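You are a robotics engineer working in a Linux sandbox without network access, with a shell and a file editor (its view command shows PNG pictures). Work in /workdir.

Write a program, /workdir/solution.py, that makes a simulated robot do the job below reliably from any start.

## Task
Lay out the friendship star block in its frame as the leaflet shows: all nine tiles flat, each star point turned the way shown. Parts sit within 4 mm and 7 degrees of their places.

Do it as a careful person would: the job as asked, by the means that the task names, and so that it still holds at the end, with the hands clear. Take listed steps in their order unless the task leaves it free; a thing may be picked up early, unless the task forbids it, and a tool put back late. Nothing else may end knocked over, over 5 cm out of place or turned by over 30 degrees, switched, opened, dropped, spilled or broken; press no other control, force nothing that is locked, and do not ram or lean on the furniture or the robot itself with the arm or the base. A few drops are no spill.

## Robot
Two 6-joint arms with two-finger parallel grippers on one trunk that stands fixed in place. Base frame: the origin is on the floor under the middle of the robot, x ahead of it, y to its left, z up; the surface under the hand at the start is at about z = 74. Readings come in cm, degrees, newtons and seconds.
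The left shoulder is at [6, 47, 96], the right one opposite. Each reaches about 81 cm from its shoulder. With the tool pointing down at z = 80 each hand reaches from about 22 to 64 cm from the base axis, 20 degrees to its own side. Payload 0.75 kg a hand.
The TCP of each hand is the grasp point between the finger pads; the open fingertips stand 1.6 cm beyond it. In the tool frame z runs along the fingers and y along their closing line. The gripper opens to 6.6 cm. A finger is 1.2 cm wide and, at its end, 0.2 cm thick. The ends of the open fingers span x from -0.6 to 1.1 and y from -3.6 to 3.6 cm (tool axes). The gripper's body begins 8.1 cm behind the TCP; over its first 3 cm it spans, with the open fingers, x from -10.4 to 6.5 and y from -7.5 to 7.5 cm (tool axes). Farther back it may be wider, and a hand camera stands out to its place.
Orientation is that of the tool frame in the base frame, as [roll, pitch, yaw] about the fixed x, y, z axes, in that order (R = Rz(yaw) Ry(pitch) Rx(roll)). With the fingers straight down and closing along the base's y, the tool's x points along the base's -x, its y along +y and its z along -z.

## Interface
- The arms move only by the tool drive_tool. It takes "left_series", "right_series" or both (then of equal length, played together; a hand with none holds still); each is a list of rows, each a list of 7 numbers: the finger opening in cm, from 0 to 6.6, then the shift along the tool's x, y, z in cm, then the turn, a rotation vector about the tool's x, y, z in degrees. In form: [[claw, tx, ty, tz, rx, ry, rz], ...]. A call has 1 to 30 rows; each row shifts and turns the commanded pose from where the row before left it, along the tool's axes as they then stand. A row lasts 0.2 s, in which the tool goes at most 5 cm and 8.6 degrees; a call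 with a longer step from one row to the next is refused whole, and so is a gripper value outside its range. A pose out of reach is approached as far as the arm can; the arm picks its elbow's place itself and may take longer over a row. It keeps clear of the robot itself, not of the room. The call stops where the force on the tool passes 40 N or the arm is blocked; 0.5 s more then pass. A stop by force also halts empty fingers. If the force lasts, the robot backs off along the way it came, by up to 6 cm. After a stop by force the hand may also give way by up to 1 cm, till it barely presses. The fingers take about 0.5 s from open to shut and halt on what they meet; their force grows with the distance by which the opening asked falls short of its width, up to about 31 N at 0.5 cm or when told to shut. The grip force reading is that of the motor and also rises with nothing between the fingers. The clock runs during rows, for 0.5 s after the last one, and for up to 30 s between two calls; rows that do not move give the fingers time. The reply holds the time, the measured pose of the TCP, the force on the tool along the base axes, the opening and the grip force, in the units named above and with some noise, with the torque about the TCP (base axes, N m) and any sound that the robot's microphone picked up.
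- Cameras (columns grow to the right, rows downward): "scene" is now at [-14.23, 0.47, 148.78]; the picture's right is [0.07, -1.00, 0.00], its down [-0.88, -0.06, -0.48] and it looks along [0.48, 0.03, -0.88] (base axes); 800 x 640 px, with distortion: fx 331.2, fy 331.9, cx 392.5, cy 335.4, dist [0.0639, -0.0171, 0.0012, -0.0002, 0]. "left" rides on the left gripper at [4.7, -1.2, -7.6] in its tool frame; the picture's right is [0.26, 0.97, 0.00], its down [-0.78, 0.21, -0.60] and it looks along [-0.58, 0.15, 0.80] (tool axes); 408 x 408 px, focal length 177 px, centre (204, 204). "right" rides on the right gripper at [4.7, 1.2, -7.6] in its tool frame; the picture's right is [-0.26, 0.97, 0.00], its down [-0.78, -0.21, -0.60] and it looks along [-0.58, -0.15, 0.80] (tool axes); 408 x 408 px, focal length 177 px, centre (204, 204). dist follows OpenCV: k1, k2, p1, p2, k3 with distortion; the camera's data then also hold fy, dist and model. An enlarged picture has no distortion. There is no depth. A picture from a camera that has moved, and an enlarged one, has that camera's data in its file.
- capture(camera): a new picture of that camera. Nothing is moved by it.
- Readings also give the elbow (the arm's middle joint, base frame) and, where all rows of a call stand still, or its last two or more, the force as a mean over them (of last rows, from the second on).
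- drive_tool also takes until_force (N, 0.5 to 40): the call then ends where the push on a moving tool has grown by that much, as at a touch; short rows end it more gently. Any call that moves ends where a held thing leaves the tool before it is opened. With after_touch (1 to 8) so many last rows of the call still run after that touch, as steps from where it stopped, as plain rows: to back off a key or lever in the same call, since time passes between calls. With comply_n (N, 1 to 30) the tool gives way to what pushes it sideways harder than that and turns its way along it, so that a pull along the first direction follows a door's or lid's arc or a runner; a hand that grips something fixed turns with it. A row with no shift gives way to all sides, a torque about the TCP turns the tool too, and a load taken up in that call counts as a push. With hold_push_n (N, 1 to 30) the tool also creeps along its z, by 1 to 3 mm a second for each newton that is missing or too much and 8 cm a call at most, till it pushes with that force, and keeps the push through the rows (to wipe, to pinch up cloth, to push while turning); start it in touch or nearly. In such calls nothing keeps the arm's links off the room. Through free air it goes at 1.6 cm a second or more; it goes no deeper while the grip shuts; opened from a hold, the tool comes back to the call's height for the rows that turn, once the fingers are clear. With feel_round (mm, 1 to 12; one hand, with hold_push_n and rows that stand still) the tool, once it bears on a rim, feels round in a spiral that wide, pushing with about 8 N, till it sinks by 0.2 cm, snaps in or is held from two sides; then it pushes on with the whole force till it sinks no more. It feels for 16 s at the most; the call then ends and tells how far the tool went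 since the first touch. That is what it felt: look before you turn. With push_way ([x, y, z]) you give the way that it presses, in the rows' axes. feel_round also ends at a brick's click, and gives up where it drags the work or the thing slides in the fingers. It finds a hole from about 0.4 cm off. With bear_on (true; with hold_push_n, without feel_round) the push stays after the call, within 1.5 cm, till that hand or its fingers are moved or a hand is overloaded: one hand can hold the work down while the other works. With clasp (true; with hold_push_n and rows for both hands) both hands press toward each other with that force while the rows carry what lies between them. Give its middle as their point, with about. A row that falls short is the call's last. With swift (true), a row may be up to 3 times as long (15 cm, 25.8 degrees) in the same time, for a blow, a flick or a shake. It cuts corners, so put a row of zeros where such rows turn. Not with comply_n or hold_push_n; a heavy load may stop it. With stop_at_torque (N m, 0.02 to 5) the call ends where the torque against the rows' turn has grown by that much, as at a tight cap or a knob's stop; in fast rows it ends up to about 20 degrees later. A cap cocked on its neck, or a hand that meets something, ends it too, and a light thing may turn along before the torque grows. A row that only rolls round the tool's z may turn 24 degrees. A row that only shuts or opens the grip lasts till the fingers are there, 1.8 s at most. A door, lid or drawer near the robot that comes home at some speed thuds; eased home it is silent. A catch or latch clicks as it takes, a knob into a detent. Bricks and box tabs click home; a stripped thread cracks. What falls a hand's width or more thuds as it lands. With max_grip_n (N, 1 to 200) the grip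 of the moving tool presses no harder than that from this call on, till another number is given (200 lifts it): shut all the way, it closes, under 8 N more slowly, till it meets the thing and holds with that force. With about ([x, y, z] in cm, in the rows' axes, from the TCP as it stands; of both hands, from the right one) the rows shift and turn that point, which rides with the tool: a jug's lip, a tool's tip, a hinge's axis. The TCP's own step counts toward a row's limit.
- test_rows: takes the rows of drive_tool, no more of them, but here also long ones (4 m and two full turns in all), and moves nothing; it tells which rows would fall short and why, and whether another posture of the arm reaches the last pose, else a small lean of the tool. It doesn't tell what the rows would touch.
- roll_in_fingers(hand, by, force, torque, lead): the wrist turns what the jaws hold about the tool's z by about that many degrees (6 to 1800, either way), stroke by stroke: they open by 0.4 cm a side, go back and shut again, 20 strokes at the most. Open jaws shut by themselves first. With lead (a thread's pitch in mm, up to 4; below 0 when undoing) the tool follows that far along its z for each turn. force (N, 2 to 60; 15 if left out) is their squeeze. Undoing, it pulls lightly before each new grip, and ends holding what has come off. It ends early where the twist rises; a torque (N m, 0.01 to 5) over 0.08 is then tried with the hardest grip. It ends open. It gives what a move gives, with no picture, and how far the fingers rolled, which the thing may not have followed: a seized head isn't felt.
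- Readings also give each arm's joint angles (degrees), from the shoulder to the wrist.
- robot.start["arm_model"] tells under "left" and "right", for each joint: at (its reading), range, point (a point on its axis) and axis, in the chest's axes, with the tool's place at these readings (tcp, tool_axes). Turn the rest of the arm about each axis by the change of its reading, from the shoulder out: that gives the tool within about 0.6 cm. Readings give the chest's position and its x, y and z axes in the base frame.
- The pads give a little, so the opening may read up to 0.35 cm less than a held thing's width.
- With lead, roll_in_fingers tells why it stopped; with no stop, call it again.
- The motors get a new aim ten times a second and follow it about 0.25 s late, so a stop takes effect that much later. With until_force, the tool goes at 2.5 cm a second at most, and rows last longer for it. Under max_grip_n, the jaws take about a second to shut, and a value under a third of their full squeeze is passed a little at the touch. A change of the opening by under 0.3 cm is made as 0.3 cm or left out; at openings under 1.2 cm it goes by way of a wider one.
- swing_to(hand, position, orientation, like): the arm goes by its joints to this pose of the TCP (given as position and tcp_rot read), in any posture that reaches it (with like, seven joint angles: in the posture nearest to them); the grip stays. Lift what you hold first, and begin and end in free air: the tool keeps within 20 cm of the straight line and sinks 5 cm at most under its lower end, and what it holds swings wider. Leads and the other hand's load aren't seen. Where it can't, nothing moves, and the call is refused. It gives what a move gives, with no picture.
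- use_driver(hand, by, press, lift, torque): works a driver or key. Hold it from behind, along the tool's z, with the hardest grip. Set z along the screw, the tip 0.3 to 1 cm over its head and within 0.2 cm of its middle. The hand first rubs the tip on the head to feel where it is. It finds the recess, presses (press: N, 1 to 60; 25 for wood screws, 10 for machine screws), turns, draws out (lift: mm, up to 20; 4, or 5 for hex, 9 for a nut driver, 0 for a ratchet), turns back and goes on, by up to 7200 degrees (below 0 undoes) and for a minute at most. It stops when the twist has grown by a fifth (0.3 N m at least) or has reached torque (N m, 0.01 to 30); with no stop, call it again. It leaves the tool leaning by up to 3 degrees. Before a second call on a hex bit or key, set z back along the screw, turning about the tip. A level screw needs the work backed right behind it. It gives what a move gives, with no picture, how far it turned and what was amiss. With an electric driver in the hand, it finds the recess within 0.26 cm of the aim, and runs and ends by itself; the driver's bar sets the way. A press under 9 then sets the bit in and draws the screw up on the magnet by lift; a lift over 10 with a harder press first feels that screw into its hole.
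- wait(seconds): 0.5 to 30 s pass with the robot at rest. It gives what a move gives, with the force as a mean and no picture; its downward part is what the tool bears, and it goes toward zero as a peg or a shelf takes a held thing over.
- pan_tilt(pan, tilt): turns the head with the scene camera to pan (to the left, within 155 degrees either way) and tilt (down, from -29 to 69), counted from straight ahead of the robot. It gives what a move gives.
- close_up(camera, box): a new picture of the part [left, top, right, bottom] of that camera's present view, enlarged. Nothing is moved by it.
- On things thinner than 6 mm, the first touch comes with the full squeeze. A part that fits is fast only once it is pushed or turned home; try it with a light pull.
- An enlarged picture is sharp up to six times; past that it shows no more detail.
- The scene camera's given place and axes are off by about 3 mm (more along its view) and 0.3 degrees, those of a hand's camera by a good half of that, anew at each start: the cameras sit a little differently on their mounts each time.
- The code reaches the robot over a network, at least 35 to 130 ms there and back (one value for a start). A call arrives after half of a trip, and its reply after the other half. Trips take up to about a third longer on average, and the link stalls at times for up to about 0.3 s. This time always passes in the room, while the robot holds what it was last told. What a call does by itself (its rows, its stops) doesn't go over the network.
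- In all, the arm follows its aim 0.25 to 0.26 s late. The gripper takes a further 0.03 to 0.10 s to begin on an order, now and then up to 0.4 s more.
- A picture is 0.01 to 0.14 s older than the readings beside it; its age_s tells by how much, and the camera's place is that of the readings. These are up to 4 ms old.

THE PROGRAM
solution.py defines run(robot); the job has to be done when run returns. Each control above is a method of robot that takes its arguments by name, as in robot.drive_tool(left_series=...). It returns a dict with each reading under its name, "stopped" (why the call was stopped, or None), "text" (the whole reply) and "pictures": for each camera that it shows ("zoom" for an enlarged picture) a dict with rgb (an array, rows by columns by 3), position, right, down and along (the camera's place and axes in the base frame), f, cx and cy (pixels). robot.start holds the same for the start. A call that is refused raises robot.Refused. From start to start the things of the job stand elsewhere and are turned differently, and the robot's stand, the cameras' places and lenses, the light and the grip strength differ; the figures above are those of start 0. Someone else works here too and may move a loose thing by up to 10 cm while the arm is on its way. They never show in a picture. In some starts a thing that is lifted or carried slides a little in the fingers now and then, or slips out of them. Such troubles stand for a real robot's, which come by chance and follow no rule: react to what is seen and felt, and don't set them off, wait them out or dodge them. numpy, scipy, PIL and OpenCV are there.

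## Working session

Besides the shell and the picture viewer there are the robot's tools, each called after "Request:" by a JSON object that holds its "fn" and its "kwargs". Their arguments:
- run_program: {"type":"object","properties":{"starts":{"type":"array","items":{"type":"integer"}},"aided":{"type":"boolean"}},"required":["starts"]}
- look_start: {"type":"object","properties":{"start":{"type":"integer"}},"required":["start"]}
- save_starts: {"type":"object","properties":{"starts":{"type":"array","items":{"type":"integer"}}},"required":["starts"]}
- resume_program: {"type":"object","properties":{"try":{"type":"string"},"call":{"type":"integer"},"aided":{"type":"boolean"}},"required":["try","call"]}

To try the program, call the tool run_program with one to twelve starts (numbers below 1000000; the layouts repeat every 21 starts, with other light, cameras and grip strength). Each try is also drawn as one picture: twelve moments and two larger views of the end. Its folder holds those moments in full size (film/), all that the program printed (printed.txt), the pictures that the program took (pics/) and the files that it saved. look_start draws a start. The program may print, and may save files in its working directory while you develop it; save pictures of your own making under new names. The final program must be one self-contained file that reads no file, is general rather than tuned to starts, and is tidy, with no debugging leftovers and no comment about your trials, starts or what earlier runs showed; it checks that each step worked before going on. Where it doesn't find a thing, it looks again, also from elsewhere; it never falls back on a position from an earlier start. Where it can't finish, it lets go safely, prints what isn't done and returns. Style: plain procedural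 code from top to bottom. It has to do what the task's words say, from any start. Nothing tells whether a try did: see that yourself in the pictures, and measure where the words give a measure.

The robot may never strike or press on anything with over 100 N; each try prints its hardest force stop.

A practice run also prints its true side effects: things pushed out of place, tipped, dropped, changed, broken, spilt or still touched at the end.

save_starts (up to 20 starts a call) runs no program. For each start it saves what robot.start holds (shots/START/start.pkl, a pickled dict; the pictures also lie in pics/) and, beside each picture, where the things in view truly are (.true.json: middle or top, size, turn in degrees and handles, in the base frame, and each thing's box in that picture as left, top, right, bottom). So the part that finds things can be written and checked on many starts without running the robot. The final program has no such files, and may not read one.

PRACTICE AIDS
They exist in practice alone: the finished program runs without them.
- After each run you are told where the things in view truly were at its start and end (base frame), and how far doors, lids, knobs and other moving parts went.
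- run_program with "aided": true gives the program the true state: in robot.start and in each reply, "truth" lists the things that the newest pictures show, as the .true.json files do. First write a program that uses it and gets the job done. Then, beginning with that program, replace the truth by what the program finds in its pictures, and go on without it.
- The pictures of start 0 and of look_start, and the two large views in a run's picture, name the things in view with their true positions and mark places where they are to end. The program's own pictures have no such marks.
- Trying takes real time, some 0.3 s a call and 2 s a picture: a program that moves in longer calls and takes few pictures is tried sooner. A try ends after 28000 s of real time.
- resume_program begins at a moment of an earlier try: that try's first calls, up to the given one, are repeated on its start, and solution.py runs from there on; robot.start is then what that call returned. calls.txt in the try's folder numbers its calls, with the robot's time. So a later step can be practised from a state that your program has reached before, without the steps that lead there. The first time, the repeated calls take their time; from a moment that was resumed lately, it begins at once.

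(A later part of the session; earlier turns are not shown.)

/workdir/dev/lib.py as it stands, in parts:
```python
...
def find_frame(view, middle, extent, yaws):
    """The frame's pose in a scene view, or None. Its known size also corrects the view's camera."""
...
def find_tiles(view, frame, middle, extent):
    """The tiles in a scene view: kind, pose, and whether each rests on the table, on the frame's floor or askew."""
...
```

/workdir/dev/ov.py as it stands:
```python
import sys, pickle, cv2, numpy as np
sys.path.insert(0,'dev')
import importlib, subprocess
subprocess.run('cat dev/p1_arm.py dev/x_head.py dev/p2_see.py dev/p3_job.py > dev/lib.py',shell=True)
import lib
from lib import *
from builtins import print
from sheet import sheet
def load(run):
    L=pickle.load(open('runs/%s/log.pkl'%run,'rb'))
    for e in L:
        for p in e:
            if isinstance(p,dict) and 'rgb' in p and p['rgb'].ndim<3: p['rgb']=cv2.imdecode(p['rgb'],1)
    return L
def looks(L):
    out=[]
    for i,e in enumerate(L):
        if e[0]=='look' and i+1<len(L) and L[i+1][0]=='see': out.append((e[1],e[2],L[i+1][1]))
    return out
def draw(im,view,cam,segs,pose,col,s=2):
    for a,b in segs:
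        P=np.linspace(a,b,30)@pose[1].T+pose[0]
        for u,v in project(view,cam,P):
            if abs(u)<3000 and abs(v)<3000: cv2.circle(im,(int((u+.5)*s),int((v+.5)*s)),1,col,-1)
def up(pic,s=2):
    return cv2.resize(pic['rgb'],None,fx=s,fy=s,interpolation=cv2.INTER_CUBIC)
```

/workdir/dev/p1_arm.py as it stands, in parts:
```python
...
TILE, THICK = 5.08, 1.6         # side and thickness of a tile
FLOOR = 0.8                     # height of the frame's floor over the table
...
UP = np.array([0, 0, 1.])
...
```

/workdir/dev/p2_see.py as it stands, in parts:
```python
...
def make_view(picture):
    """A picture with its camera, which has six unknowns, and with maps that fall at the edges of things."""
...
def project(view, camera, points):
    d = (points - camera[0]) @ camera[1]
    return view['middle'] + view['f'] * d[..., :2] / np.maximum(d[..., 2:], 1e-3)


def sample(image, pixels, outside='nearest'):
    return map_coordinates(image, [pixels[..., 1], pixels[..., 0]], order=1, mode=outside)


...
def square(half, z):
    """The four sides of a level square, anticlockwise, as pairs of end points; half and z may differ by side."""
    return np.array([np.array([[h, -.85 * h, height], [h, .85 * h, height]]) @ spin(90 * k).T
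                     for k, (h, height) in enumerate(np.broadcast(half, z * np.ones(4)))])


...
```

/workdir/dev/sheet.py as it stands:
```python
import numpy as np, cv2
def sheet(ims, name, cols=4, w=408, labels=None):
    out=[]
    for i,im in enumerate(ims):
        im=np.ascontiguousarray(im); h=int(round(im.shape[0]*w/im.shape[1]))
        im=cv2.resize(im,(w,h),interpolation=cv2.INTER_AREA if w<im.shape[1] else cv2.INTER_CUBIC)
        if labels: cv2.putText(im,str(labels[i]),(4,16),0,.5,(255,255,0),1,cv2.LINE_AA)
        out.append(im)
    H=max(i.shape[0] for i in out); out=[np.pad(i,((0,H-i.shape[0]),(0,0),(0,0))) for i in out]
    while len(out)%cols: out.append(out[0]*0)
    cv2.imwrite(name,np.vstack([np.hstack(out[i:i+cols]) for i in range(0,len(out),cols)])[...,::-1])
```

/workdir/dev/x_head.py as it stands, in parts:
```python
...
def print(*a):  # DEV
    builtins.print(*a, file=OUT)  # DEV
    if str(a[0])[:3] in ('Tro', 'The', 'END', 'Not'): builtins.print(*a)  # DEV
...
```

```bash
cd /workdir && grep -v "see \|held " runs/012_start0/log.txt | cut -c1-300
```

```text
calibrated left [ 4.91 -1.33 -8.03] [1.   1.   0.78 1.  ] [-0.1  -0.07  0.14 -0.01] 6.6
calibrated right [ 4.72  1.34 -7.65] [0.83 0.94 1.   1.  ] [ 0.06  0.02 -0.08 -0.02] 6.6
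star {1: np.float64(0.9721391816058256), -1: np.float64(0.8542935407262046)}
survey [0. 0.] [55.04 -3.23] 1.8 9 
shift right corner [ 36.71 -15.43  75.6 ] to [ 27.  -18.   75.6] cost 0.2
   lower 0 [-0.17 -0.18 -0.09] trim -0.08
   grip 4.97 [-0.18 -0.18 -0.11]
survey [0.2  0.32] [55.25 -2.9 ] 1.7 9 
shift right corner [ 53.23 -22.73  75.6 ] to [ 58.  -33.   75.6] cost 0.1
   lower 0 [-0.06 -0.1  -0.08] trim -0.04
   grip 4.97 [-0.01 -0.06 -0.09]
survey [0.31 0.56] [55.34 -2.66] 1.7 9 
pull [55.34 -2.66 74.  ] [ 44. -16.  74.] [-2.75 -9.19  0.92]
   lower 0 [-0.16 -0.12 -0.09] trim 0.28
   grip 2.82 [-0.23  0.06 -0.11]
survey [0.46 0.74] [ 44.31 -16.23] 1.0 9 
shift left corner [57.87 19.94 75.6 ] to [56.  21.  75.6] cost 0.2
   lower 0 [-0.18  0.19 -0.17] trim 0.14
   lower 1 [-0.11  0.03  0.1 ] trim 0.27
   grip 4.97 [-0.26  0.1  -0.24]
survey [0.62 0.78] [ 44.46 -16.16] 0.9 9 
shift left centre [66.44 28.49 75.6 ] to [60.  31.  75.6] cost 1.4
   lower 0 [-0.14 -0.01  0.03] trim 0.16
   grip 4.97 [-0.07 -0.04  0.01]
survey [0.74 0.87] [ 44.6  -16.08] 0.9 9 
lay [0 0] corner [ 58.37 -33.25  75.6 ] entry [-0.6 -0.6] False
   lower 0 [ 0.09 -0.04 -0.02] trim 0.15
   grip 4.97 [ 0.05 -0.08 -0.15]
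   lower 0 [-0.07 -0.16 -0.27] trim -0.14
   lower 1 [0.19 0.05 0.08] trim 0.08
   slid [-0.4 -0.2] height 0.06 depth 0.78 tilt [ 0.03 -0.56  0.09]
survey [0.77 0.91] [ 44.64 -15.99] 1.0 9 co f 4.70 -5.02 y0.6 t0.3
lay [0 1] point [32.82  0.83 75.6 ] entry [-0.6  -0.82] True
   lower 0 [ 0.12 -0.15  0.02] trim 0.26
   grip 4.97 [ 0.13 -0.07  0.04]
   lower 0 [ 0.01 -0.07  0.08] trim 0.26
   slid [-0.43 -0.07] height 0.81 depth 0.56 tilt [-0.73 -0.41  0.13]
survey [0.55 0.99] [ 44.42 -15.92] 1.0 9 co f 4.72 -5.18 y0.2 t0.9 | po f 4.66 -0.06 y0.1 t0.3
lay [0 2] corner [ 27.09 -17.58  75.6 ] entry [-0.6 -0.7] True
   lower 0 [ 0.06 -0.04  0.  ] trim 0.08
   grip 4.97 [0.04 0.04 0.01]
   lower 0 [0.19 0.11 0.22] trim 0.12
   lower 1 [-0.08 -0.2  -0.2 ] trim -0.06
   lower 2 [-0.07 -0.13 -0.11] trim 0.10
   slid [-0.69 -0.13] height 0.57 depth 0.62 tilt [0.38 0.35 0.88]
survey [0.6 1.1] [ 44.41 -16.17] 0.4 9 co f 4.75 -5.19 y0.3 t1.0 | po f 4.71 -0.08 y0.1 t0.5 | co f 4.30 5.14 y0.1 t0.7
lay [1 0] point [ 45.7  -31.45  75.6 ] entry [-1.13 -0.6 ] True
   lower 0 [-0.06 -0.15 -0.22] trim 0.01
   lower 1 [0.33 0.04 0.22] trim 0.19
   lower 2 [-0.16 -0.04 -0.11] trim 0.01
   grip 4.97 [-0.19 -0.03 -0.17]
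   lower 0 [ 0.09 -0.19 -0.07] trim 0.08
   slid [ 0.01 -0.27] height 0.94 depth 0.79 tilt [-0.23  0.2   0.51]
survey [0.72 1.25] [ 44.55 -16.02] 0.4 9 co f 5.15 -5.17 y-0.3 t1.8 | po f 4.98 0.01 y1.8 t0.6 | co f 4.31 5.15 y0.5 t0.7 | po f -0.03 -4.92 y0.2 t0.4
shift left centre [59.9  31.37 75.6 ] to [34.   2.  75.6] cost 0.2
   lower 0 [ 0.14 -0.04  0.05] trim -0.16
   grip 4.97 [ 0.21 -0.09 -0.04]
survey [0.71 1.1 ] [ 44.54 -16.17] 0.4 9 co f 5.15 -5.17 y-0.3 t1.8 | po f 4.98 0.01 y1.8 t0.7 | co f 4.30 5.15 y0.5 t0.7 | po f -0.03 -4.92 y0.2 t0.5
lay [1 1] centre [33.99  2.36 75.6 ] entry [-1.54 -0.92] True
   lower 0 [ 0.13  0.09 -0.16] trim -0.19
   lower 1 [ 0.1   0.08 -0.15] trim -0.06
   grip 4.97 [ 0.1   0.02 -0.19]
   lower 0 [ 0.05 -0.13 -0.03] trim 0.12
   slid [-0.09 -0.1 ] height 1.03 depth 0.81 tilt [0.22 0.22 0.14]
survey [0.53 1.12] [ 44.34 -16.15] 0.4 9 co f 5.14 -5.18 y-0.3 t1.5 | po f 5.10 -0.06 y0.2 t1.1 | co f 4.86 5.13 y3.0 t0.6 | po f -0.03 -5.18 y0.0 t0.1 | ce f -0.06 -0.04 y0.1 t0.4
lay [1 2] point [ 31.29 -32.8   75.6 ] entry [-0.98 -0.72] True
   lower 0 [ 0.28  0.02 -0.01] trim 0.03
   grip 4.97 [ 0.22  0.06 -0.02]
   lower 0 [-0.03  0.01 -0.01] trim 0.00
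   slid [-0.1  -0.11] height 0.72 depth 0.65 tilt [-0.19  0.63  0.47]
survey [0.62 1.25] [ 44.44 -16.02] 0.4 9 co f 5.15 -5.19 y-0.5 t1.8 | po f 5.12 -0.07 y-0.3 t1.4 s0.93 1.00 | co f 5.10 5.09 y-0.2 t1.6 | po f -0.04 -5.19 y0.0 t0.5 | ce f -0.02 -0.08 y0.0 t0.6 | po f -0.04 5.05 y-0.2 t0.1
shift left corner [55.62 21.52 75.6 ] to [34.   2.  75.6] cost 0.2
   lower 0 [-0.09  0.06 -0.14] trim -0.16
   lower 1 [ 0.14 -0.19  0.17] trim -0.05
   lower 2 [-0.51  0.33 -0.52] trim -0.18
   lower 3 [ 0.34 -0.11 -0.  ] trim 0.06
   grip 4.97 [ 0.43 -0.17 -0.02]
survey [0.65 1.08] [ 44.46 -16.2 ] 0.4 9 co f 5.14 -5.19 y-0.3 t1.3 | po f 5.13 -0.06 y-0.4 t1.4 s0.93 1.00 | co f 5.10 5.09 y-0.1 t1.4 | po f -0.03 -5.19 y0.1 t0.4 | ce f -0.01 -0.08 y0.1 t0.5 | po f -0.04 5.05 y-0.1 t0.2
lay [2 0] corner [33.89  2.24 75.6 ] entry [-0.79 -0.6 ] False
   lower 0 [-0.   -0.18 -0.11] trim 0.19
   grip 4.97 [ 0.02 -0.18 -0.15]
   lower 0 [ 0.12 -0.06  0.01] trim 0.14
   slid [-0.09 -0.47] height 0.13 depth 0.77 tilt [-0.07 -0.14  0.17]
survey [0.5  1.17] [ 44.55 -16.04] 0.9 9 co f 5.17 -5.17 y-0.4 t1.5 | po f 5.15 -0.05 y-0.3 t1.3 | co f 5.11 5.09 y-0.1 t1.3 | po f 0.06 -5.17 y-0.5 t1.5 s0.87 0.94 | ce f 0.00 -0.06 y0.3 t0.8 s0.91 0.94 | po f -0.04 5.06 y0.0 t0.4 | co f -5.05 -4.73 y-0.1 t0.1
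shift left point [46.19 25.19 75.6 ] to [34.   2.  75.6] cost 0.0
   lower 0 [ 0.32 -0.04  0.1 ] trim -0.12
   grip 4.97 [ 0.3  -0.04  0.06]
survey [0.51 1.08] [ 44.55 -16.14] 0.9 9 co f 5.17 -5.17 y-0.4 t1.5 | po f 5.15 -0.05 y-0.3 t1.3 | co f 5.11 5.09 y-0.1 t1.3 | po f 0.06 -5.17 y-0.5 t1.5 s0.87 0.94 | ce f 0.00 -0.06 y0.3 t0.8 s0.91 0.94 | po f -0.04 5.06 y0.0 t0.4 | co f -5.05 -4.73 y-0.1 t0.1
lay [2 1] point [33.76  2.07 75.6 ] entry [-0.8  -1.11] True
   lower 0 [-0.02 -0.18 -0.28] trim 0.23
   lower 1 [0.05 0.02 0.19] trim 0.45
   lower 2 [0.03 0.01 0.12] trim 0.30
   grip 4.97 [0.06 0.03 0.1 ]
   lower 0 [ 0.08 -0.15 -0.02] trim 0.11
   slid [-0.09 -0.19] height 0.67 depth 0.52 tilt [-0.04  0.01  0.77]
survey [0.38 1.15] [ 44.48 -16.07] 0.9 9 co f 5.14 -5.17 y-0.4 t1.6 | po f 5.12 -0.05 y-0.3 t1.3 | co f 5.08 5.09 y-0.1 t1.3 | po f 0.03 -5.17 y-0.3 t1.8 s0.88 1.00 | ce f 0.03 -0.04 y-0.1 t0.7 s0.83 1.00 | po f -0.05 5.07 y0.2 t0.2 | co f -5.10 -5.08 y0.5 t0.6 | po f -5.13 0.06 y-0.0 t0.3
shift left corner [34.42 32.7  75.6 ] to [28.   5.  75.6] cost 0.1
   lower 0 [-0.01  0.03 -0.02] trim -0.05
   grip 4.97 [ 0.01 -0.01 -0.07]
survey [0.39 1.05] [ 44.48 -16.16] 0.9 9 co f 5.15 -5.17 y-0.4 t1.8 | po f 5.13 -0.05 y-0.2 t1.3 | co f 5.09 5.09 y-0.1 t1.4 | po f 0.04 -5.17 y-0.3 t1.8 s0.88 1.00 | ce f 0.03 -0.04 y-0.0 t0.7 s0.83 1.00 | po f -0.05 5.08 y0.2 t0.2 | co f -5.09 -5.08 y0.5 t0.5 | po f -5.12 0.06 y0.0 t0.4
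lay [2 2] corner [27.54  5.04 75.6 ] entry [-0.81 -0.82] True
   lower 0 [ 0.18 -0.19 -0.  ] trim 0.25
   grip 4.97 [ 0.18 -0.23 -0.13]
   lower 0 [ 0.1  -0.14 -0.06] trim 0.06
   slid [-0.14 -0.1 ] height 0.84 depth 0.77 tilt [ 0.3  -0.03  0.55]
survey [0.3  1.08] [ 44.37 -16.13] 0.9 9 co f 5.15 -5.18 y-0.5 t1.7 | po f 5.14 -0.05 y-0.3 t1.4 | co f 5.10 5.09 y-0.1 t1.6 | po f 0.05 -5.17 y-0.4 t1.9 s0.88 1.00 | ce f 0.06 -0.04 y-0.3 t1.4 s0.79 1.00 | po f 0.02 5.08 y-0.1 t1.3 s0.89 1.00 | co f -5.08 -5.18 y0.1 t0.6 | po f -5.08 -0.06 y0.2 t0.
push back [11.18 13.81  0.  ] 1
   lower 0 [ 0.3  -0.01 -0.03] trim -0.08
   pushed [ 1.07 -1.6   0.14]
survey [0.4 1.3] [45.2 -7.3] -0.4 9 co f 5.14 -5.21 y-0.2 t1.3 | po f 5.12 -0.12 y-0.0 t0.6 s0.89 1.00 | co f 5.09 4.97 y0.0 t0.6 | No f 0.05 -5.21 y-0.3 t1.6 s0.88 1.00 | No f 0.05 -0.12 y-0.1 t1.2 s0.76 0.94 | po f -0.01 4.97 y-0.1 t0.6 s0.91 1.00 | co f -5.07 -5.20 y0.1 t0.8 | po f -5.10 -0.11 y0
survey [0.4 1.3] [45.08 -7.16] -0.5 9 co f 5.13 -5.21 y-0.1 t1.1 | po f 5.12 -0.12 y-0.1 t0.6 s0.89 1.00 | co f 5.10 4.97 y-0.0 t0.9 | po f 0.04 -5.21 y-0.3 t1.7 s0.87 1.00 | ce f 0.05 -0.12 y-0.1 t1.0 s0.75 1.00 | po f -0.00 4.98 y-0.1 t0.7 s0.92 1.00 | co f -5.07 -5.21 y0.1 t0.8 | po f -5.09 -0.11
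push back [10.31  5.32  0.  ] 1
   lower 0 [ 0.13 -0.17 -0.01] trim -0.03
   pushed [ 0.92 -1.6   0.16]
survey [0.45 1.33] [45.92 -3.72] -1.5 9 co f 5.14 -5.22 y-0.1 t1.3 | po f 5.12 -0.13 y-0.0 t0.8 s0.88 1.00 | co f 5.10 4.96 y0.0 t0.9 | po f 0.06 -5.22 y-0.2 t1.8 s0.85 1.00 | ce f 0.05 -0.12 y-0.0 t1.1 s0.78 1.00 | po f -0.01 4.97 y-0.0 t0.5 s0.91 1.00 | co f -5.07 -5.21 y0.1 t0.9 | po f -5.09 -0.1
push back [9.51 2.08 0.  ] 1
   lower 0 [-0.03  0.    0.1 ] trim 0.07
   pushed [ 0.58 -1.29  0.11]
survey [0.45 1.34] [46.16 -3.2 ] -1.0 9 co f 5.13 -5.22 y-0.1 t1.2 | No f 5.12 -0.13 y-0.1 t0.9 s0.88 1.00 | co f 5.10 4.96 y0.0 t1.0 | po f 0.05 -5.22 y-0.2 t1.8 s0.85 1.00 | ce f 0.05 -0.12 y-0.1 t1.3 s0.77 1.00 | po f -0.02 4.97 y-0.1 t0.6 s0.93 1.00 | co f -5.07 -5.22 y0.1 t0.9 | po f -5.09 -0.1
survey [0.45 1.34] [46.16 -3.2 ] -1.0 9 co f 5.13 -5.22 y-0.0 t1.2 | No f 5.12 -0.13 y-0.0 t0.9 s0.88 1.00 | co f 5.10 4.96 y0.0 t1.0 | po f 0.05 -5.22 y-0.2 t1.8 s0.85 1.00 | ce f 0.05 -0.12 y-0.1 t1.3 s0.77 1.00 | po f -0.02 4.97 y-0.1 t0.5 s0.93 1.00 | co f -5.07 -5.22 y0.1 t0.9 | po f -5.09 -0.1
survey [0.45 1.34] [46.46 -3.47] -1.0 9 co f 5.14 -5.21 y-0.2 t1.3 | No f 5.11 -0.12 y-0.0 t0.8 s0.88 1.00 | co f 5.07 4.97 y0.1 t0.8 | po f 0.05 -5.20 y-0.2 t1.7 s0.86 1.00 | ce f 0.04 -0.11 y-0.1 t1.0 s0.77 1.00 | po f -0.04 4.98 y-0.0 t0.6 | co f -5.08 -5.20 y0.1 t0.9 | po f -5.10 -0.10 y0.1 t1.3
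survey [0.45 1.34] [46.16 -3.33] -1.0 9 co f 5.13 -5.22 y-0.1 t1.2 | No f 5.12 -0.12 y0.0 t1.0 s0.88 1.00 | co f 5.10 4.97 y0.0 t0.7 | po f 0.05 -5.22 y-0.3 t1.8 s0.86 1.00 | No f 0.05 -0.13 y0.0 t1.1 s0.78 1.00 | po f -0.02 4.96 y-0.0 t0.6 | co f -5.07 -5.21 y0.1 t0.9 | po f -5.10 -0.12 y0.1 t1.6 s
Trouble: the frame and nine tiles are not all seen
survey [0.45 1.34] [46.16 -3.33] -1.0 10 co a 29.55 -18.11 y-8.9 t14.2 s0.70 0.89 | co f 5.13 -5.22 y-0.1 t1.3 | No f 5.12 -0.12 y-0.0 t1.0 s0.88 0.94 | co f 5.10 4.97 y0.0 t0.8 | po f 0.05 -5.22 y-0.3 t1.8 s0.86 1.00 | ce f 0.05 -0.13 y0.0 t1.0 s0.78 1.00 | po f -0.02 4.96 y-0.0 t0.6 | co f -5.07 -
Trouble: the frame's rim cannot be gripped
survey [0.45 1.34] [46.16 -3.32] -1.0 10 co a 29.55 -18.11 y-8.8 t14.1 s0.70 1.00 | co f 5.13 -5.22 y-0.1 t1.1 | No f 5.12 -0.12 y-0.0 t1.0 s0.88 1.00 | co f 5.10 4.97 y0.0 t0.7 | po f 0.05 -5.22 y-0.3 t1.8 s0.86 1.00 | ce f 0.05 -0.13 y-0.0 t1.0 s0.78 1.00 | po f -0.02 4.96 y-0.1 t0.6 | co f -5.07 
Trouble: the frame's rim cannot be gripped
survey [0.45 1.34] [46.16 -3.32] -1.0 10 co a 29.55 -18.11 y-8.8 t14.2 s0.70 1.00 | co f 5.13 -5.22 y-0.1 t1.1 | No f 5.12 -0.12 y0.0 t1.0 s0.89 1.00 | co f 5.10 4.97 y0.0 t0.7 | po f 0.05 -5.22 y-0.3 t1.8 s0.86 1.00 | ce f 0.05 -0.13 y-0.0 t1.0 s0.78 1.00 | po f -0.02 4.96 y-0.0 t0.6 | co f -5.07 -
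Trouble: the frame's rim cannot be gripped
survey [0.45 1.34] [46.16 -3.32] -1.0 10 co a 29.55 -18.12 y-8.7 t14.1 s0.70 1.00 | co f 5.13 -5.22 y-0.1 t1.2 | po f 5.12 -0.12 y-0.0 t1.0 s0.88 1.00 | co f 5.10 4.97 y0.0 t0.7 | po f 0.05 -5.22 y-0.3 t1.8 s0.86 1.00 | ce f 0.05 -0.13 y-0.0 t1.1 s0.78 1.00 | po f -0.02 4.96 y-0.0 t0.6 | co f -5.07 
push back [9.29 1.61 0.  ] 0
   lower 0 [0.1  0.04 0.21] trim 0.09
   lower 1 [0.16 0.22 0.28] trim -0.07
   lower 2 [-0.19 -0.33 -0.4 ] trim -0.30
   lower 3 [0.22 0.31 0.23] trim -0.06
   pushed [-1.78  0.94  0.23]
survey [0.42 1.31] [53.36 -2.3 ] 1.0 9 co f 4.96 -5.21 y-0.1 t1.3 | po f 4.97 -0.11 y-0.1 t1.0 s0.89 1.00 | co f 4.85 5.00 y0.1 t1.4 | po f -0.14 -5.21 y-0.3 t1.8 s0.85 1.00 | ce f -0.11 -0.11 y-0.1 t1.0 s0.79 1.00 | po f -0.22 4.99 y0.0 t1.4 s0.87 1.00 | co f -5.26 -5.21 y0.0 t0.9 | po f -5.25 -0.1
The block is laid.
END laid 9
```

```bash
cd /workdir && grep -v "see \|held " runs/012_start3/log.txt | cut -c1-300 | awk '!/^survey/ || ++n<24'
```

```text
calibrated left [ 4.77 -1.18 -7.63] [1.   1.   0.83 1.  ] [-0.15 -0.05  0.47  0.01] 6.6
calibrated right [ 4.88  1.25 -7.69] [0.61 1.   1.   1.  ] [ 0.65  0.04 -0.17 -0.06] 6.6
star {1: np.float64(0.9719473390621222), -1: np.float64(0.8568114188346624)}
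survey [0. 0.] [47.95 -4.27] 0.6 9 
shift right point [ 37.24 -24.87  75.6 ] to [ 43.  -31.   75.6] cost 0.1
   lower 0 [ 0.   -0.12  0.09] trim 0.00
   grip 4.97 [ 0.03 -0.12  0.  ]
survey [ 0.03 -0.24] [47.97 -4.52] 0.7 9 
pull [47.97 -4.52 74.  ] [ 41. -13.  74.] [ 0.25 -9.19  0.92]
   lower 0 [-0.09  0.01 -0.09] trim -0.07
   grip 2.83 [-0.01  0.05 -0.08]
survey [ 0.14 -0.27] [ 41.31 -12.66] 0.4 9 
shift left corner [65.29 27.91 75.6 ] to [60.  33.  75.6] cost 0.6
   lower 0 [-0.32  0.11 -0.09] trim 0.17
   grip 4.99 [-0.13  0.14 -0.08]
survey [ 0.06 -0.15] [ 41.21 -12.55] 0.4 9 
lay [0 0] corner [ 60.74 -28.01  75.6 ] entry [-0.6 -0.6] False
   lower 0 [-0.12 -0.02 -0.04] trim 0.09
   grip 4.97 [-0.16 -0.04 -0.23]
   lower 0 [-0.06 -0.03  0.01] trim 0.07
   slid [-0.16 -0.54] height 0.43 depth 0.90 tilt [0.69 0.37 0.48]
survey [ 0.24 -0.17] [ 41.39 -12.53] 0.5 9 co f 5.09 -4.73 y0.7 t0.7
lay [0 1] point [ 53.17 -33.95  75.6 ] entry [-0.6  -1.11] True
   lower 0 [-0.08  0.05 -0.06] trim 0.06
   grip 4.97 [-0.13 -0.   -0.18]
   lower 0 [-0.02 -0.02  0.01] trim 0.12
   slid [-0.45 -0.04] height 0.87 depth 0.78 tilt [-0.6  -0.25  0.25]
survey [ 0.41 -0.18] [ 41.56 -12.57] 0.4 9 co f 5.08 -5.20 y0.5 t1.2 | po f 4.70 -0.04 y0.3 t0.8
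lay [0 2] corner [ 34.64 -36.01  75.6 ] entry [-0.6  -0.72] True
   lower 0 [0.15 0.03 0.03] trim -0.04
   grip 4.97 [ 0.12 -0.   -0.01]
   lower 0 [-0.07 -0.08 -0.33] trim -0.02
   lower 1 [0.05 0.02 0.01] trim 0.22
   slid [-0.48 -0.06] height 0.95 depth 0.65 tilt [ 0.41 -0.34  0.6 ]
survey [ 0.48 -0.26] [ 41.62 -12.64] 0.4 9 co f 5.03 -5.20 y0.8 t1.7 | po f 4.56 -0.09 y0.7 t1.2 s0.93 1.00 | co f 4.64 5.11 y0.3 t1.0
lay [1 0] point [ 43.44 -31.03  75.6 ] entry [-1.28 -0.6 ] False
   lower 0 [0.01 0.09 0.02] trim 0.01
   grip 4.97 [ 0.01  0.03 -0.06]
   lower 0 [ 0.04 -0.07 -0.09] trim 0.06
   slid [-0.11 -0.51] height 0.15 depth 0.69 tilt [-0.15  0.13 -0.03]
survey [ 0.49 -0.32] [ 41.73 -12.69] 0.7 9 co f 5.21 -5.17 y-0.0 t1.2 | po f 5.03 0.01 y2.4 t1.3 | co f 4.64 5.16 y1.3 t1.1 | po f 0.01 -4.70 y0.1 t0.3
shift left centre [29.11 25.22 75.6 ] to [28.   5.  75.6] cost 0.2
   lower 0 [ 0.07  0.11 -0.  ] trim 0.03
   grip 4.97 [ 0.04  0.09 -0.03]
survey [ 0.35 -0.09] [ 41.59 -12.47] 0.7 9 co f 5.21 -5.17 y-0.0 t1.2 | po f 5.03 0.01 y2.4 t1.3 | co f 4.65 5.16 y1.4 t1.1 | po f 0.01 -4.70 y0.2 t0.2
lay [1 1] centre [27.79  4.84 75.6 ] entry [-1.19 -1.14] True
   lower 0 [ 0.11 -0.07 -0.03] trim 0.12
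   grip 4.97 [ 0.09 -0.08 -0.04]
   lower 0 [ 0.18 -0.02 -0.1 ] trim 0.03
   slid [-0.1  -0.22] height 0.75 depth 0.61 tilt [-0.01  0.21  0.32]
survey [ 0.5  -0.24] [ 41.73 -12.6 ] 0.7 9 co f 5.20 -5.21 y0.0 t0.6 | po f 5.20 -0.08 y0.4 t0.7 | co f 5.00 5.11 y2.7 t0.9 | po f -0.01 -5.09 y0.6 t1.0 | ce f 0.01 0.05 y0.4 t0.6
shift left point [39.87 21.59 75.6 ] to [28.   5.  75.6] cost 0.2
   lower 0 [-0.15  0.12 -0.1 ] trim 0.02
   grip 4.97 [-0.06  0.1  -0.13]
survey [ 0.35 -0.09] [ 41.59 -12.46] 0.7 9 co f 5.21 -5.21 y0.1 t0.6 | po f 5.20 -0.08 y0.3 t0.7 | co f 5.00 5.11 y2.8 t1.0 | po f -0.01 -5.09 y0.5 t1.0 | ce f 0.01 0.05 y0.5 t0.4
lay [1 2] point [27.95  4.57 75.6 ] entry [-0.84 -0.81] True
   lower 0 [ 0.04 -0.06  0.08] trim 0.31
   grip 4.97 [ 0.04 -0.04  0.06]
   lower 0 [ 0.07 -0.02 -0.01] trim 0.14
   slid [-0.1  -0.08] height 0.65 depth 0.53 tilt [-0.27  0.32  0.42]
survey [ 0.46 -0.2 ] [ 41.69 -12.58] 0.7 9 co f 5.21 -5.21 y-0.1 t0.5 | po f 5.21 -0.09 y-0.0 t0.5 s0.92 1.00 | co f 5.19 5.05 y0.4 t0.9 | po f -0.00 -5.22 y0.3 t1.0 | ce f 0.02 -0.10 y0.4 t1.0 | po f 0.00 5.04 y0.1 t0.5
shift left corner [49.44 14.62 75.6 ] to [28.   5.  75.6] cost 0.1
   lower 0 [-0.11  0.03  0.12] trim 0.22
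   lower 1 [-0.   -0.01 -0.06] trim 0.12
   grip 4.99 [-0.11  0.07 -0.26]
survey [ 0.34 -0.08] [ 41.57 -12.45] 0.7 9 co f 5.21 -5.21 y-0.1 t0.5 | po f 5.21 -0.09 y-0.0 t0.5 s0.92 1.00 | co f 5.19 5.05 y0.4 t1.0 | po f 0.00 -5.22 y0.3 t1.0 | ce f 0.02 -0.10 y0.4 t1.0 | po f -0.00 5.04 y0.1 t0.5
lay [2 0] corner [27.84  4.6  75.6 ] entry [-0.76 -0.6 ] False
   lower 0 [ 0.1  -0.15 -0.12] trim 0.18
   grip 4.97 [ 0.12 -0.15 -0.13]
   lower 0 [0.17 0.07 0.03] trim 0.04
   slid [-0.08 -0.7 ] height 0.03 depth 0.71 tilt [-0.3  -0.04  0.32]
survey [ 0.47 -0.23] [ 41.88 -12.58] 1.2 9 co f 5.22 -5.19 y-0.2 t1.0 | No f 5.22 -0.07 y-0.0 t0.7 s0.93 1.00 | co f 5.18 5.05 y0.3 t0.8 | No f 0.09 -5.18 y-0.3 t1.3 s0.89 0.89 | ce f 0.04 -0.07 y0.4 t1.3 s0.90 0.94 | po f -0.01 5.04 y0.2 t0.7 | co f -5.05 -4.45 y0.0 t0.3
survey [ 0.47 -0.23] [ 41.87 -12.59] 1.2 9 co f 5.23 -5.19 y-0.2 t0.9 | No f 5.23 -0.07 y0.0 t0.5 s0.93 1.00 | co f 5.19 5.05 y0.3 t0.8 | No f 0.10 -5.18 y-0.3 t1.3 s0.90 0.89 | ce f 0.05 -0.07 y0.3 t1.4 s0.91 0.94 | po f -0.00 5.04 y0.2 t0.8 | co f -5.04 -4.45 y0.1 t0.4
survey [ 0.47 -0.23] [ 41.86 -12.58] 1.2 9 co f 5.23 -5.18 y-0.3 t1.1 | No f 5.23 -0.07 y0.0 t0.6 s0.92 1.00 | co f 5.18 5.06 y0.3 t0.9 | No f 0.10 -5.17 y-0.3 t1.4 s0.90 0.89 | ce f 0.04 -0.07 y0.3 t1.2 s0.90 0.94 | po f -0.01 5.04 y0.2 t0.8 | co f -5.05 -4.44 y0.1 t0.4
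survey [ 0.47 -0.23] [ 41.87 -12.57] 1.2 9 co f 5.22 -5.19 y-0.2 t1.0 | No f 5.22 -0.07 y0.1 t0.5 s0.92 1.00 | co f 5.18 5.05 y0.3 t0.8 | No f 0.10 -5.17 y-0.2 t1.2 s0.90 0.89 | ce f 0.05 -0.08 y0.3 t1.3 s0.90 0.94 | po f -0.01 5.04 y0.2 t0.7 | co f -5.05 -4.45 y0.1 t0.4
Trouble: the frame and nine tiles are not all seen
survey [ 0.47 -0.23] [ 41.87 -12.57] 1.2 9 co f 5.22 -5.19 y-0.2 t1.1 | No f 5.22 -0.07 y0.1 t0.5 s0.92 1.00 | co f 5.18 5.05 y0.3 t0.8 | No f 0.10 -5.17 y-0.3 t1.2 s0.90 0.89 | ce f 0.05 -0.08 y0.3 t1.3 s0.90 0.94 | po f -0.01 5.04 y0.2 t0.7 | co f -5.05 -4.45 y0.1 t0.5
survey [ 0.47 -0.23] [ 41.88 -12.6 ] 1.2 9 co f 5.23 -5.19 y-0.2 t0.9 | No f 5.23 -0.07 y0.1 t0.5 s0.92 1.00 | co f 5.18 5.05 y0.3 t0.8 | No f 0.10 -5.17 y-0.3 t1.4 s0.89 0.89 | ce f 0.05 -0.07 y0.3 t1.4 s0.90 0.94 | po f -0.00 5.04 y0.2 t0.8 | co f -5.04 -4.44 y0.0 t0.4
survey [ 0.47 -0.23] [ 41.85 -12.58] 1.2 9 co f 5.23 -5.18 y-0.3 t1.1 | No f 5.23 -0.07 y0.0 t0.7 s0.92 1.00 | co f 5.18 5.06 y0.2 t0.8 | No f 0.10 -5.17 y-0.3 t1.3 s0.90 0.89 | ce f 0.04 -0.07 y0.4 t1.4 s0.90 0.94 | po f -0.01 5.04 y0.2 t0.6 | co f -5.05 -4.44 y0.1 t0.4
survey [ 0.47 -0.23] [ 41.88 -12.58] 1.2 9 co f 5.23 -5.19 y-0.2 t1.0 | No f 5.22 -0.07 y0.0 t0.6 s0.92 1.00 | co f 5.18 5.05 y0.3 t0.7 | No f 0.10 -5.17 y-0.3 t1.3 s0.90 0.89 | ce f 0.04 -0.08 y0.3 t1.4 s0.90 0.94 | po f -0.01 5.04 y0.2 t0.8 | co f -5.05 -4.45 y0.1 t0.5
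Trouble: the frame and nine tiles are not all seen
survey [ 0.47 -0.23] [ 41.88 -12.58] 1.2 9 co f 5.23 -5.19 y-0.2 t1.1 | No f 5.22 -0.07 y0.0 t0.6 s0.93 1.00 | co f 5.18 5.05 y0.3 t0.7 | No f 0.10 -5.17 y-0.3 t1.3 s0.90 0.89 | ce f 0.04 -0.08 y0.3 t1.5 s0.91 0.94 | po f -0.01 5.04 y0.2 t0.8 | co f -5.05 -4.45 y0.1 t0.5
survey [ 0.47 -0.23] [ 41.88 -12.6 ] 1.2 9 co f 5.23 -5.19 y-0.2 t0.9 | No f 5.23 -0.07 y0.0 t0.5 s0.93 1.00 | co f 5.18 5.05 y0.3 t0.7 | No f 0.10 -5.17 y-0.3 t1.3 s0.90 0.89 | ce f 0.05 -0.07 y0.3 t1.3 s0.91 0.94 | po f -0.00 5.04 y0.2 t0.8 | co f -5.04 -4.45 y0.0 t0.4
Trouble: the frame and nine tiles are not all seen
Trouble: the frame and nine tiles are not all seen
Trouble: the frame and nine tiles are not all seen
Trouble: the frame and nine tiles are not all seen
END laid 6
```

```bash
cd /workdir && cat > dev/t16.py <<'EOF'
from ov import *
ims=[]
for run,k in (('012_start0',-3),('012_start3',-1)):
    Z=[e[1] for e in load(run) if e[0]=='zoom']
    z=Z[k]; v=make_view(z); fr=find_frame(v,(48,0),(24,36),np.arange(-45,45,3))
    T=find_tiles(v,fr,fr[0]+(FLOOR+THICK)*UP,(13,13)); im=up(z); cam=v['camera'](np.zeros(6))
    for t in T:
        P=np.linspace(*square(1.7, 0).transpose(1, 0, 2), 11, axis=1)[:, 2:-2] @ t['pose'][1].T + t['pose'][0]
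        for u,w in project(v,cam,P.reshape(-1,3)): cv2.circle(im,(int((u+.5)*2),int((w+.5)*2)),2,(255,0,0),-1)
        print(t['kind'],'%.2f'%t['dbg'][0],round(t['light']),np.median(sample(v['green'],project(v,cam,P)),1))
    c=(project(v,cam,fr[0])*2).astype(int); ims.append(im[max(c[1]-450,0):c[1]+400,max(c[0]-480,0):c[0]+480])
sheet(ims,'v.png',2,900)
EOF
python dev/t16.py
```

```text
corner 0.99 244 [-0.03 -0.03 -0.03 -0.02]
corner 0.99 242 [-0.03 -0.04 -0.02 -0.04]
corner 0.99 244 [-0.03 -0.02 -0.03 -0.03]
corner 0.98 243 [-0.04 -0.04 -0.03 -0.04]
point 0.93 247 [ 0.52  0.34 -0.03 -0.03]
point 0.89 245 [ 0.52  0.35 -0.02 -0.02]
point 0.88 246 [ 0.52  0.28 -0.03 -0.03]
point 0.86 245 [ 0.51  0.27 -0.03 -0.03]
centre 0.78 253 [0.52 0.25 0.53 0.27]
corner 1.00 246 [-0.07 -0.06 -0.07 -0.08]
point 0.99 254 [ 0.5   0.35 -0.04 -0.05]
corner 0.99 253 [-0.05 -0.04 -0.05 -0.05]
corner 0.99 247 [-0.06 -0.07 -0.07 -0.08]
None 0.92 253 [-0.06  0.51  0.2  -0.06]
centre 0.90 255 [0.5  0.38 0.51 0.32]
None 0.90 248 [ 0.51  0.2  -0.06 -0.07]
corner 0.75 119 [-0.14 -0.15 -0.15 -0.15]
corner 0.74 114 [-0.14 -0.15 -0.15 -0.14]
```

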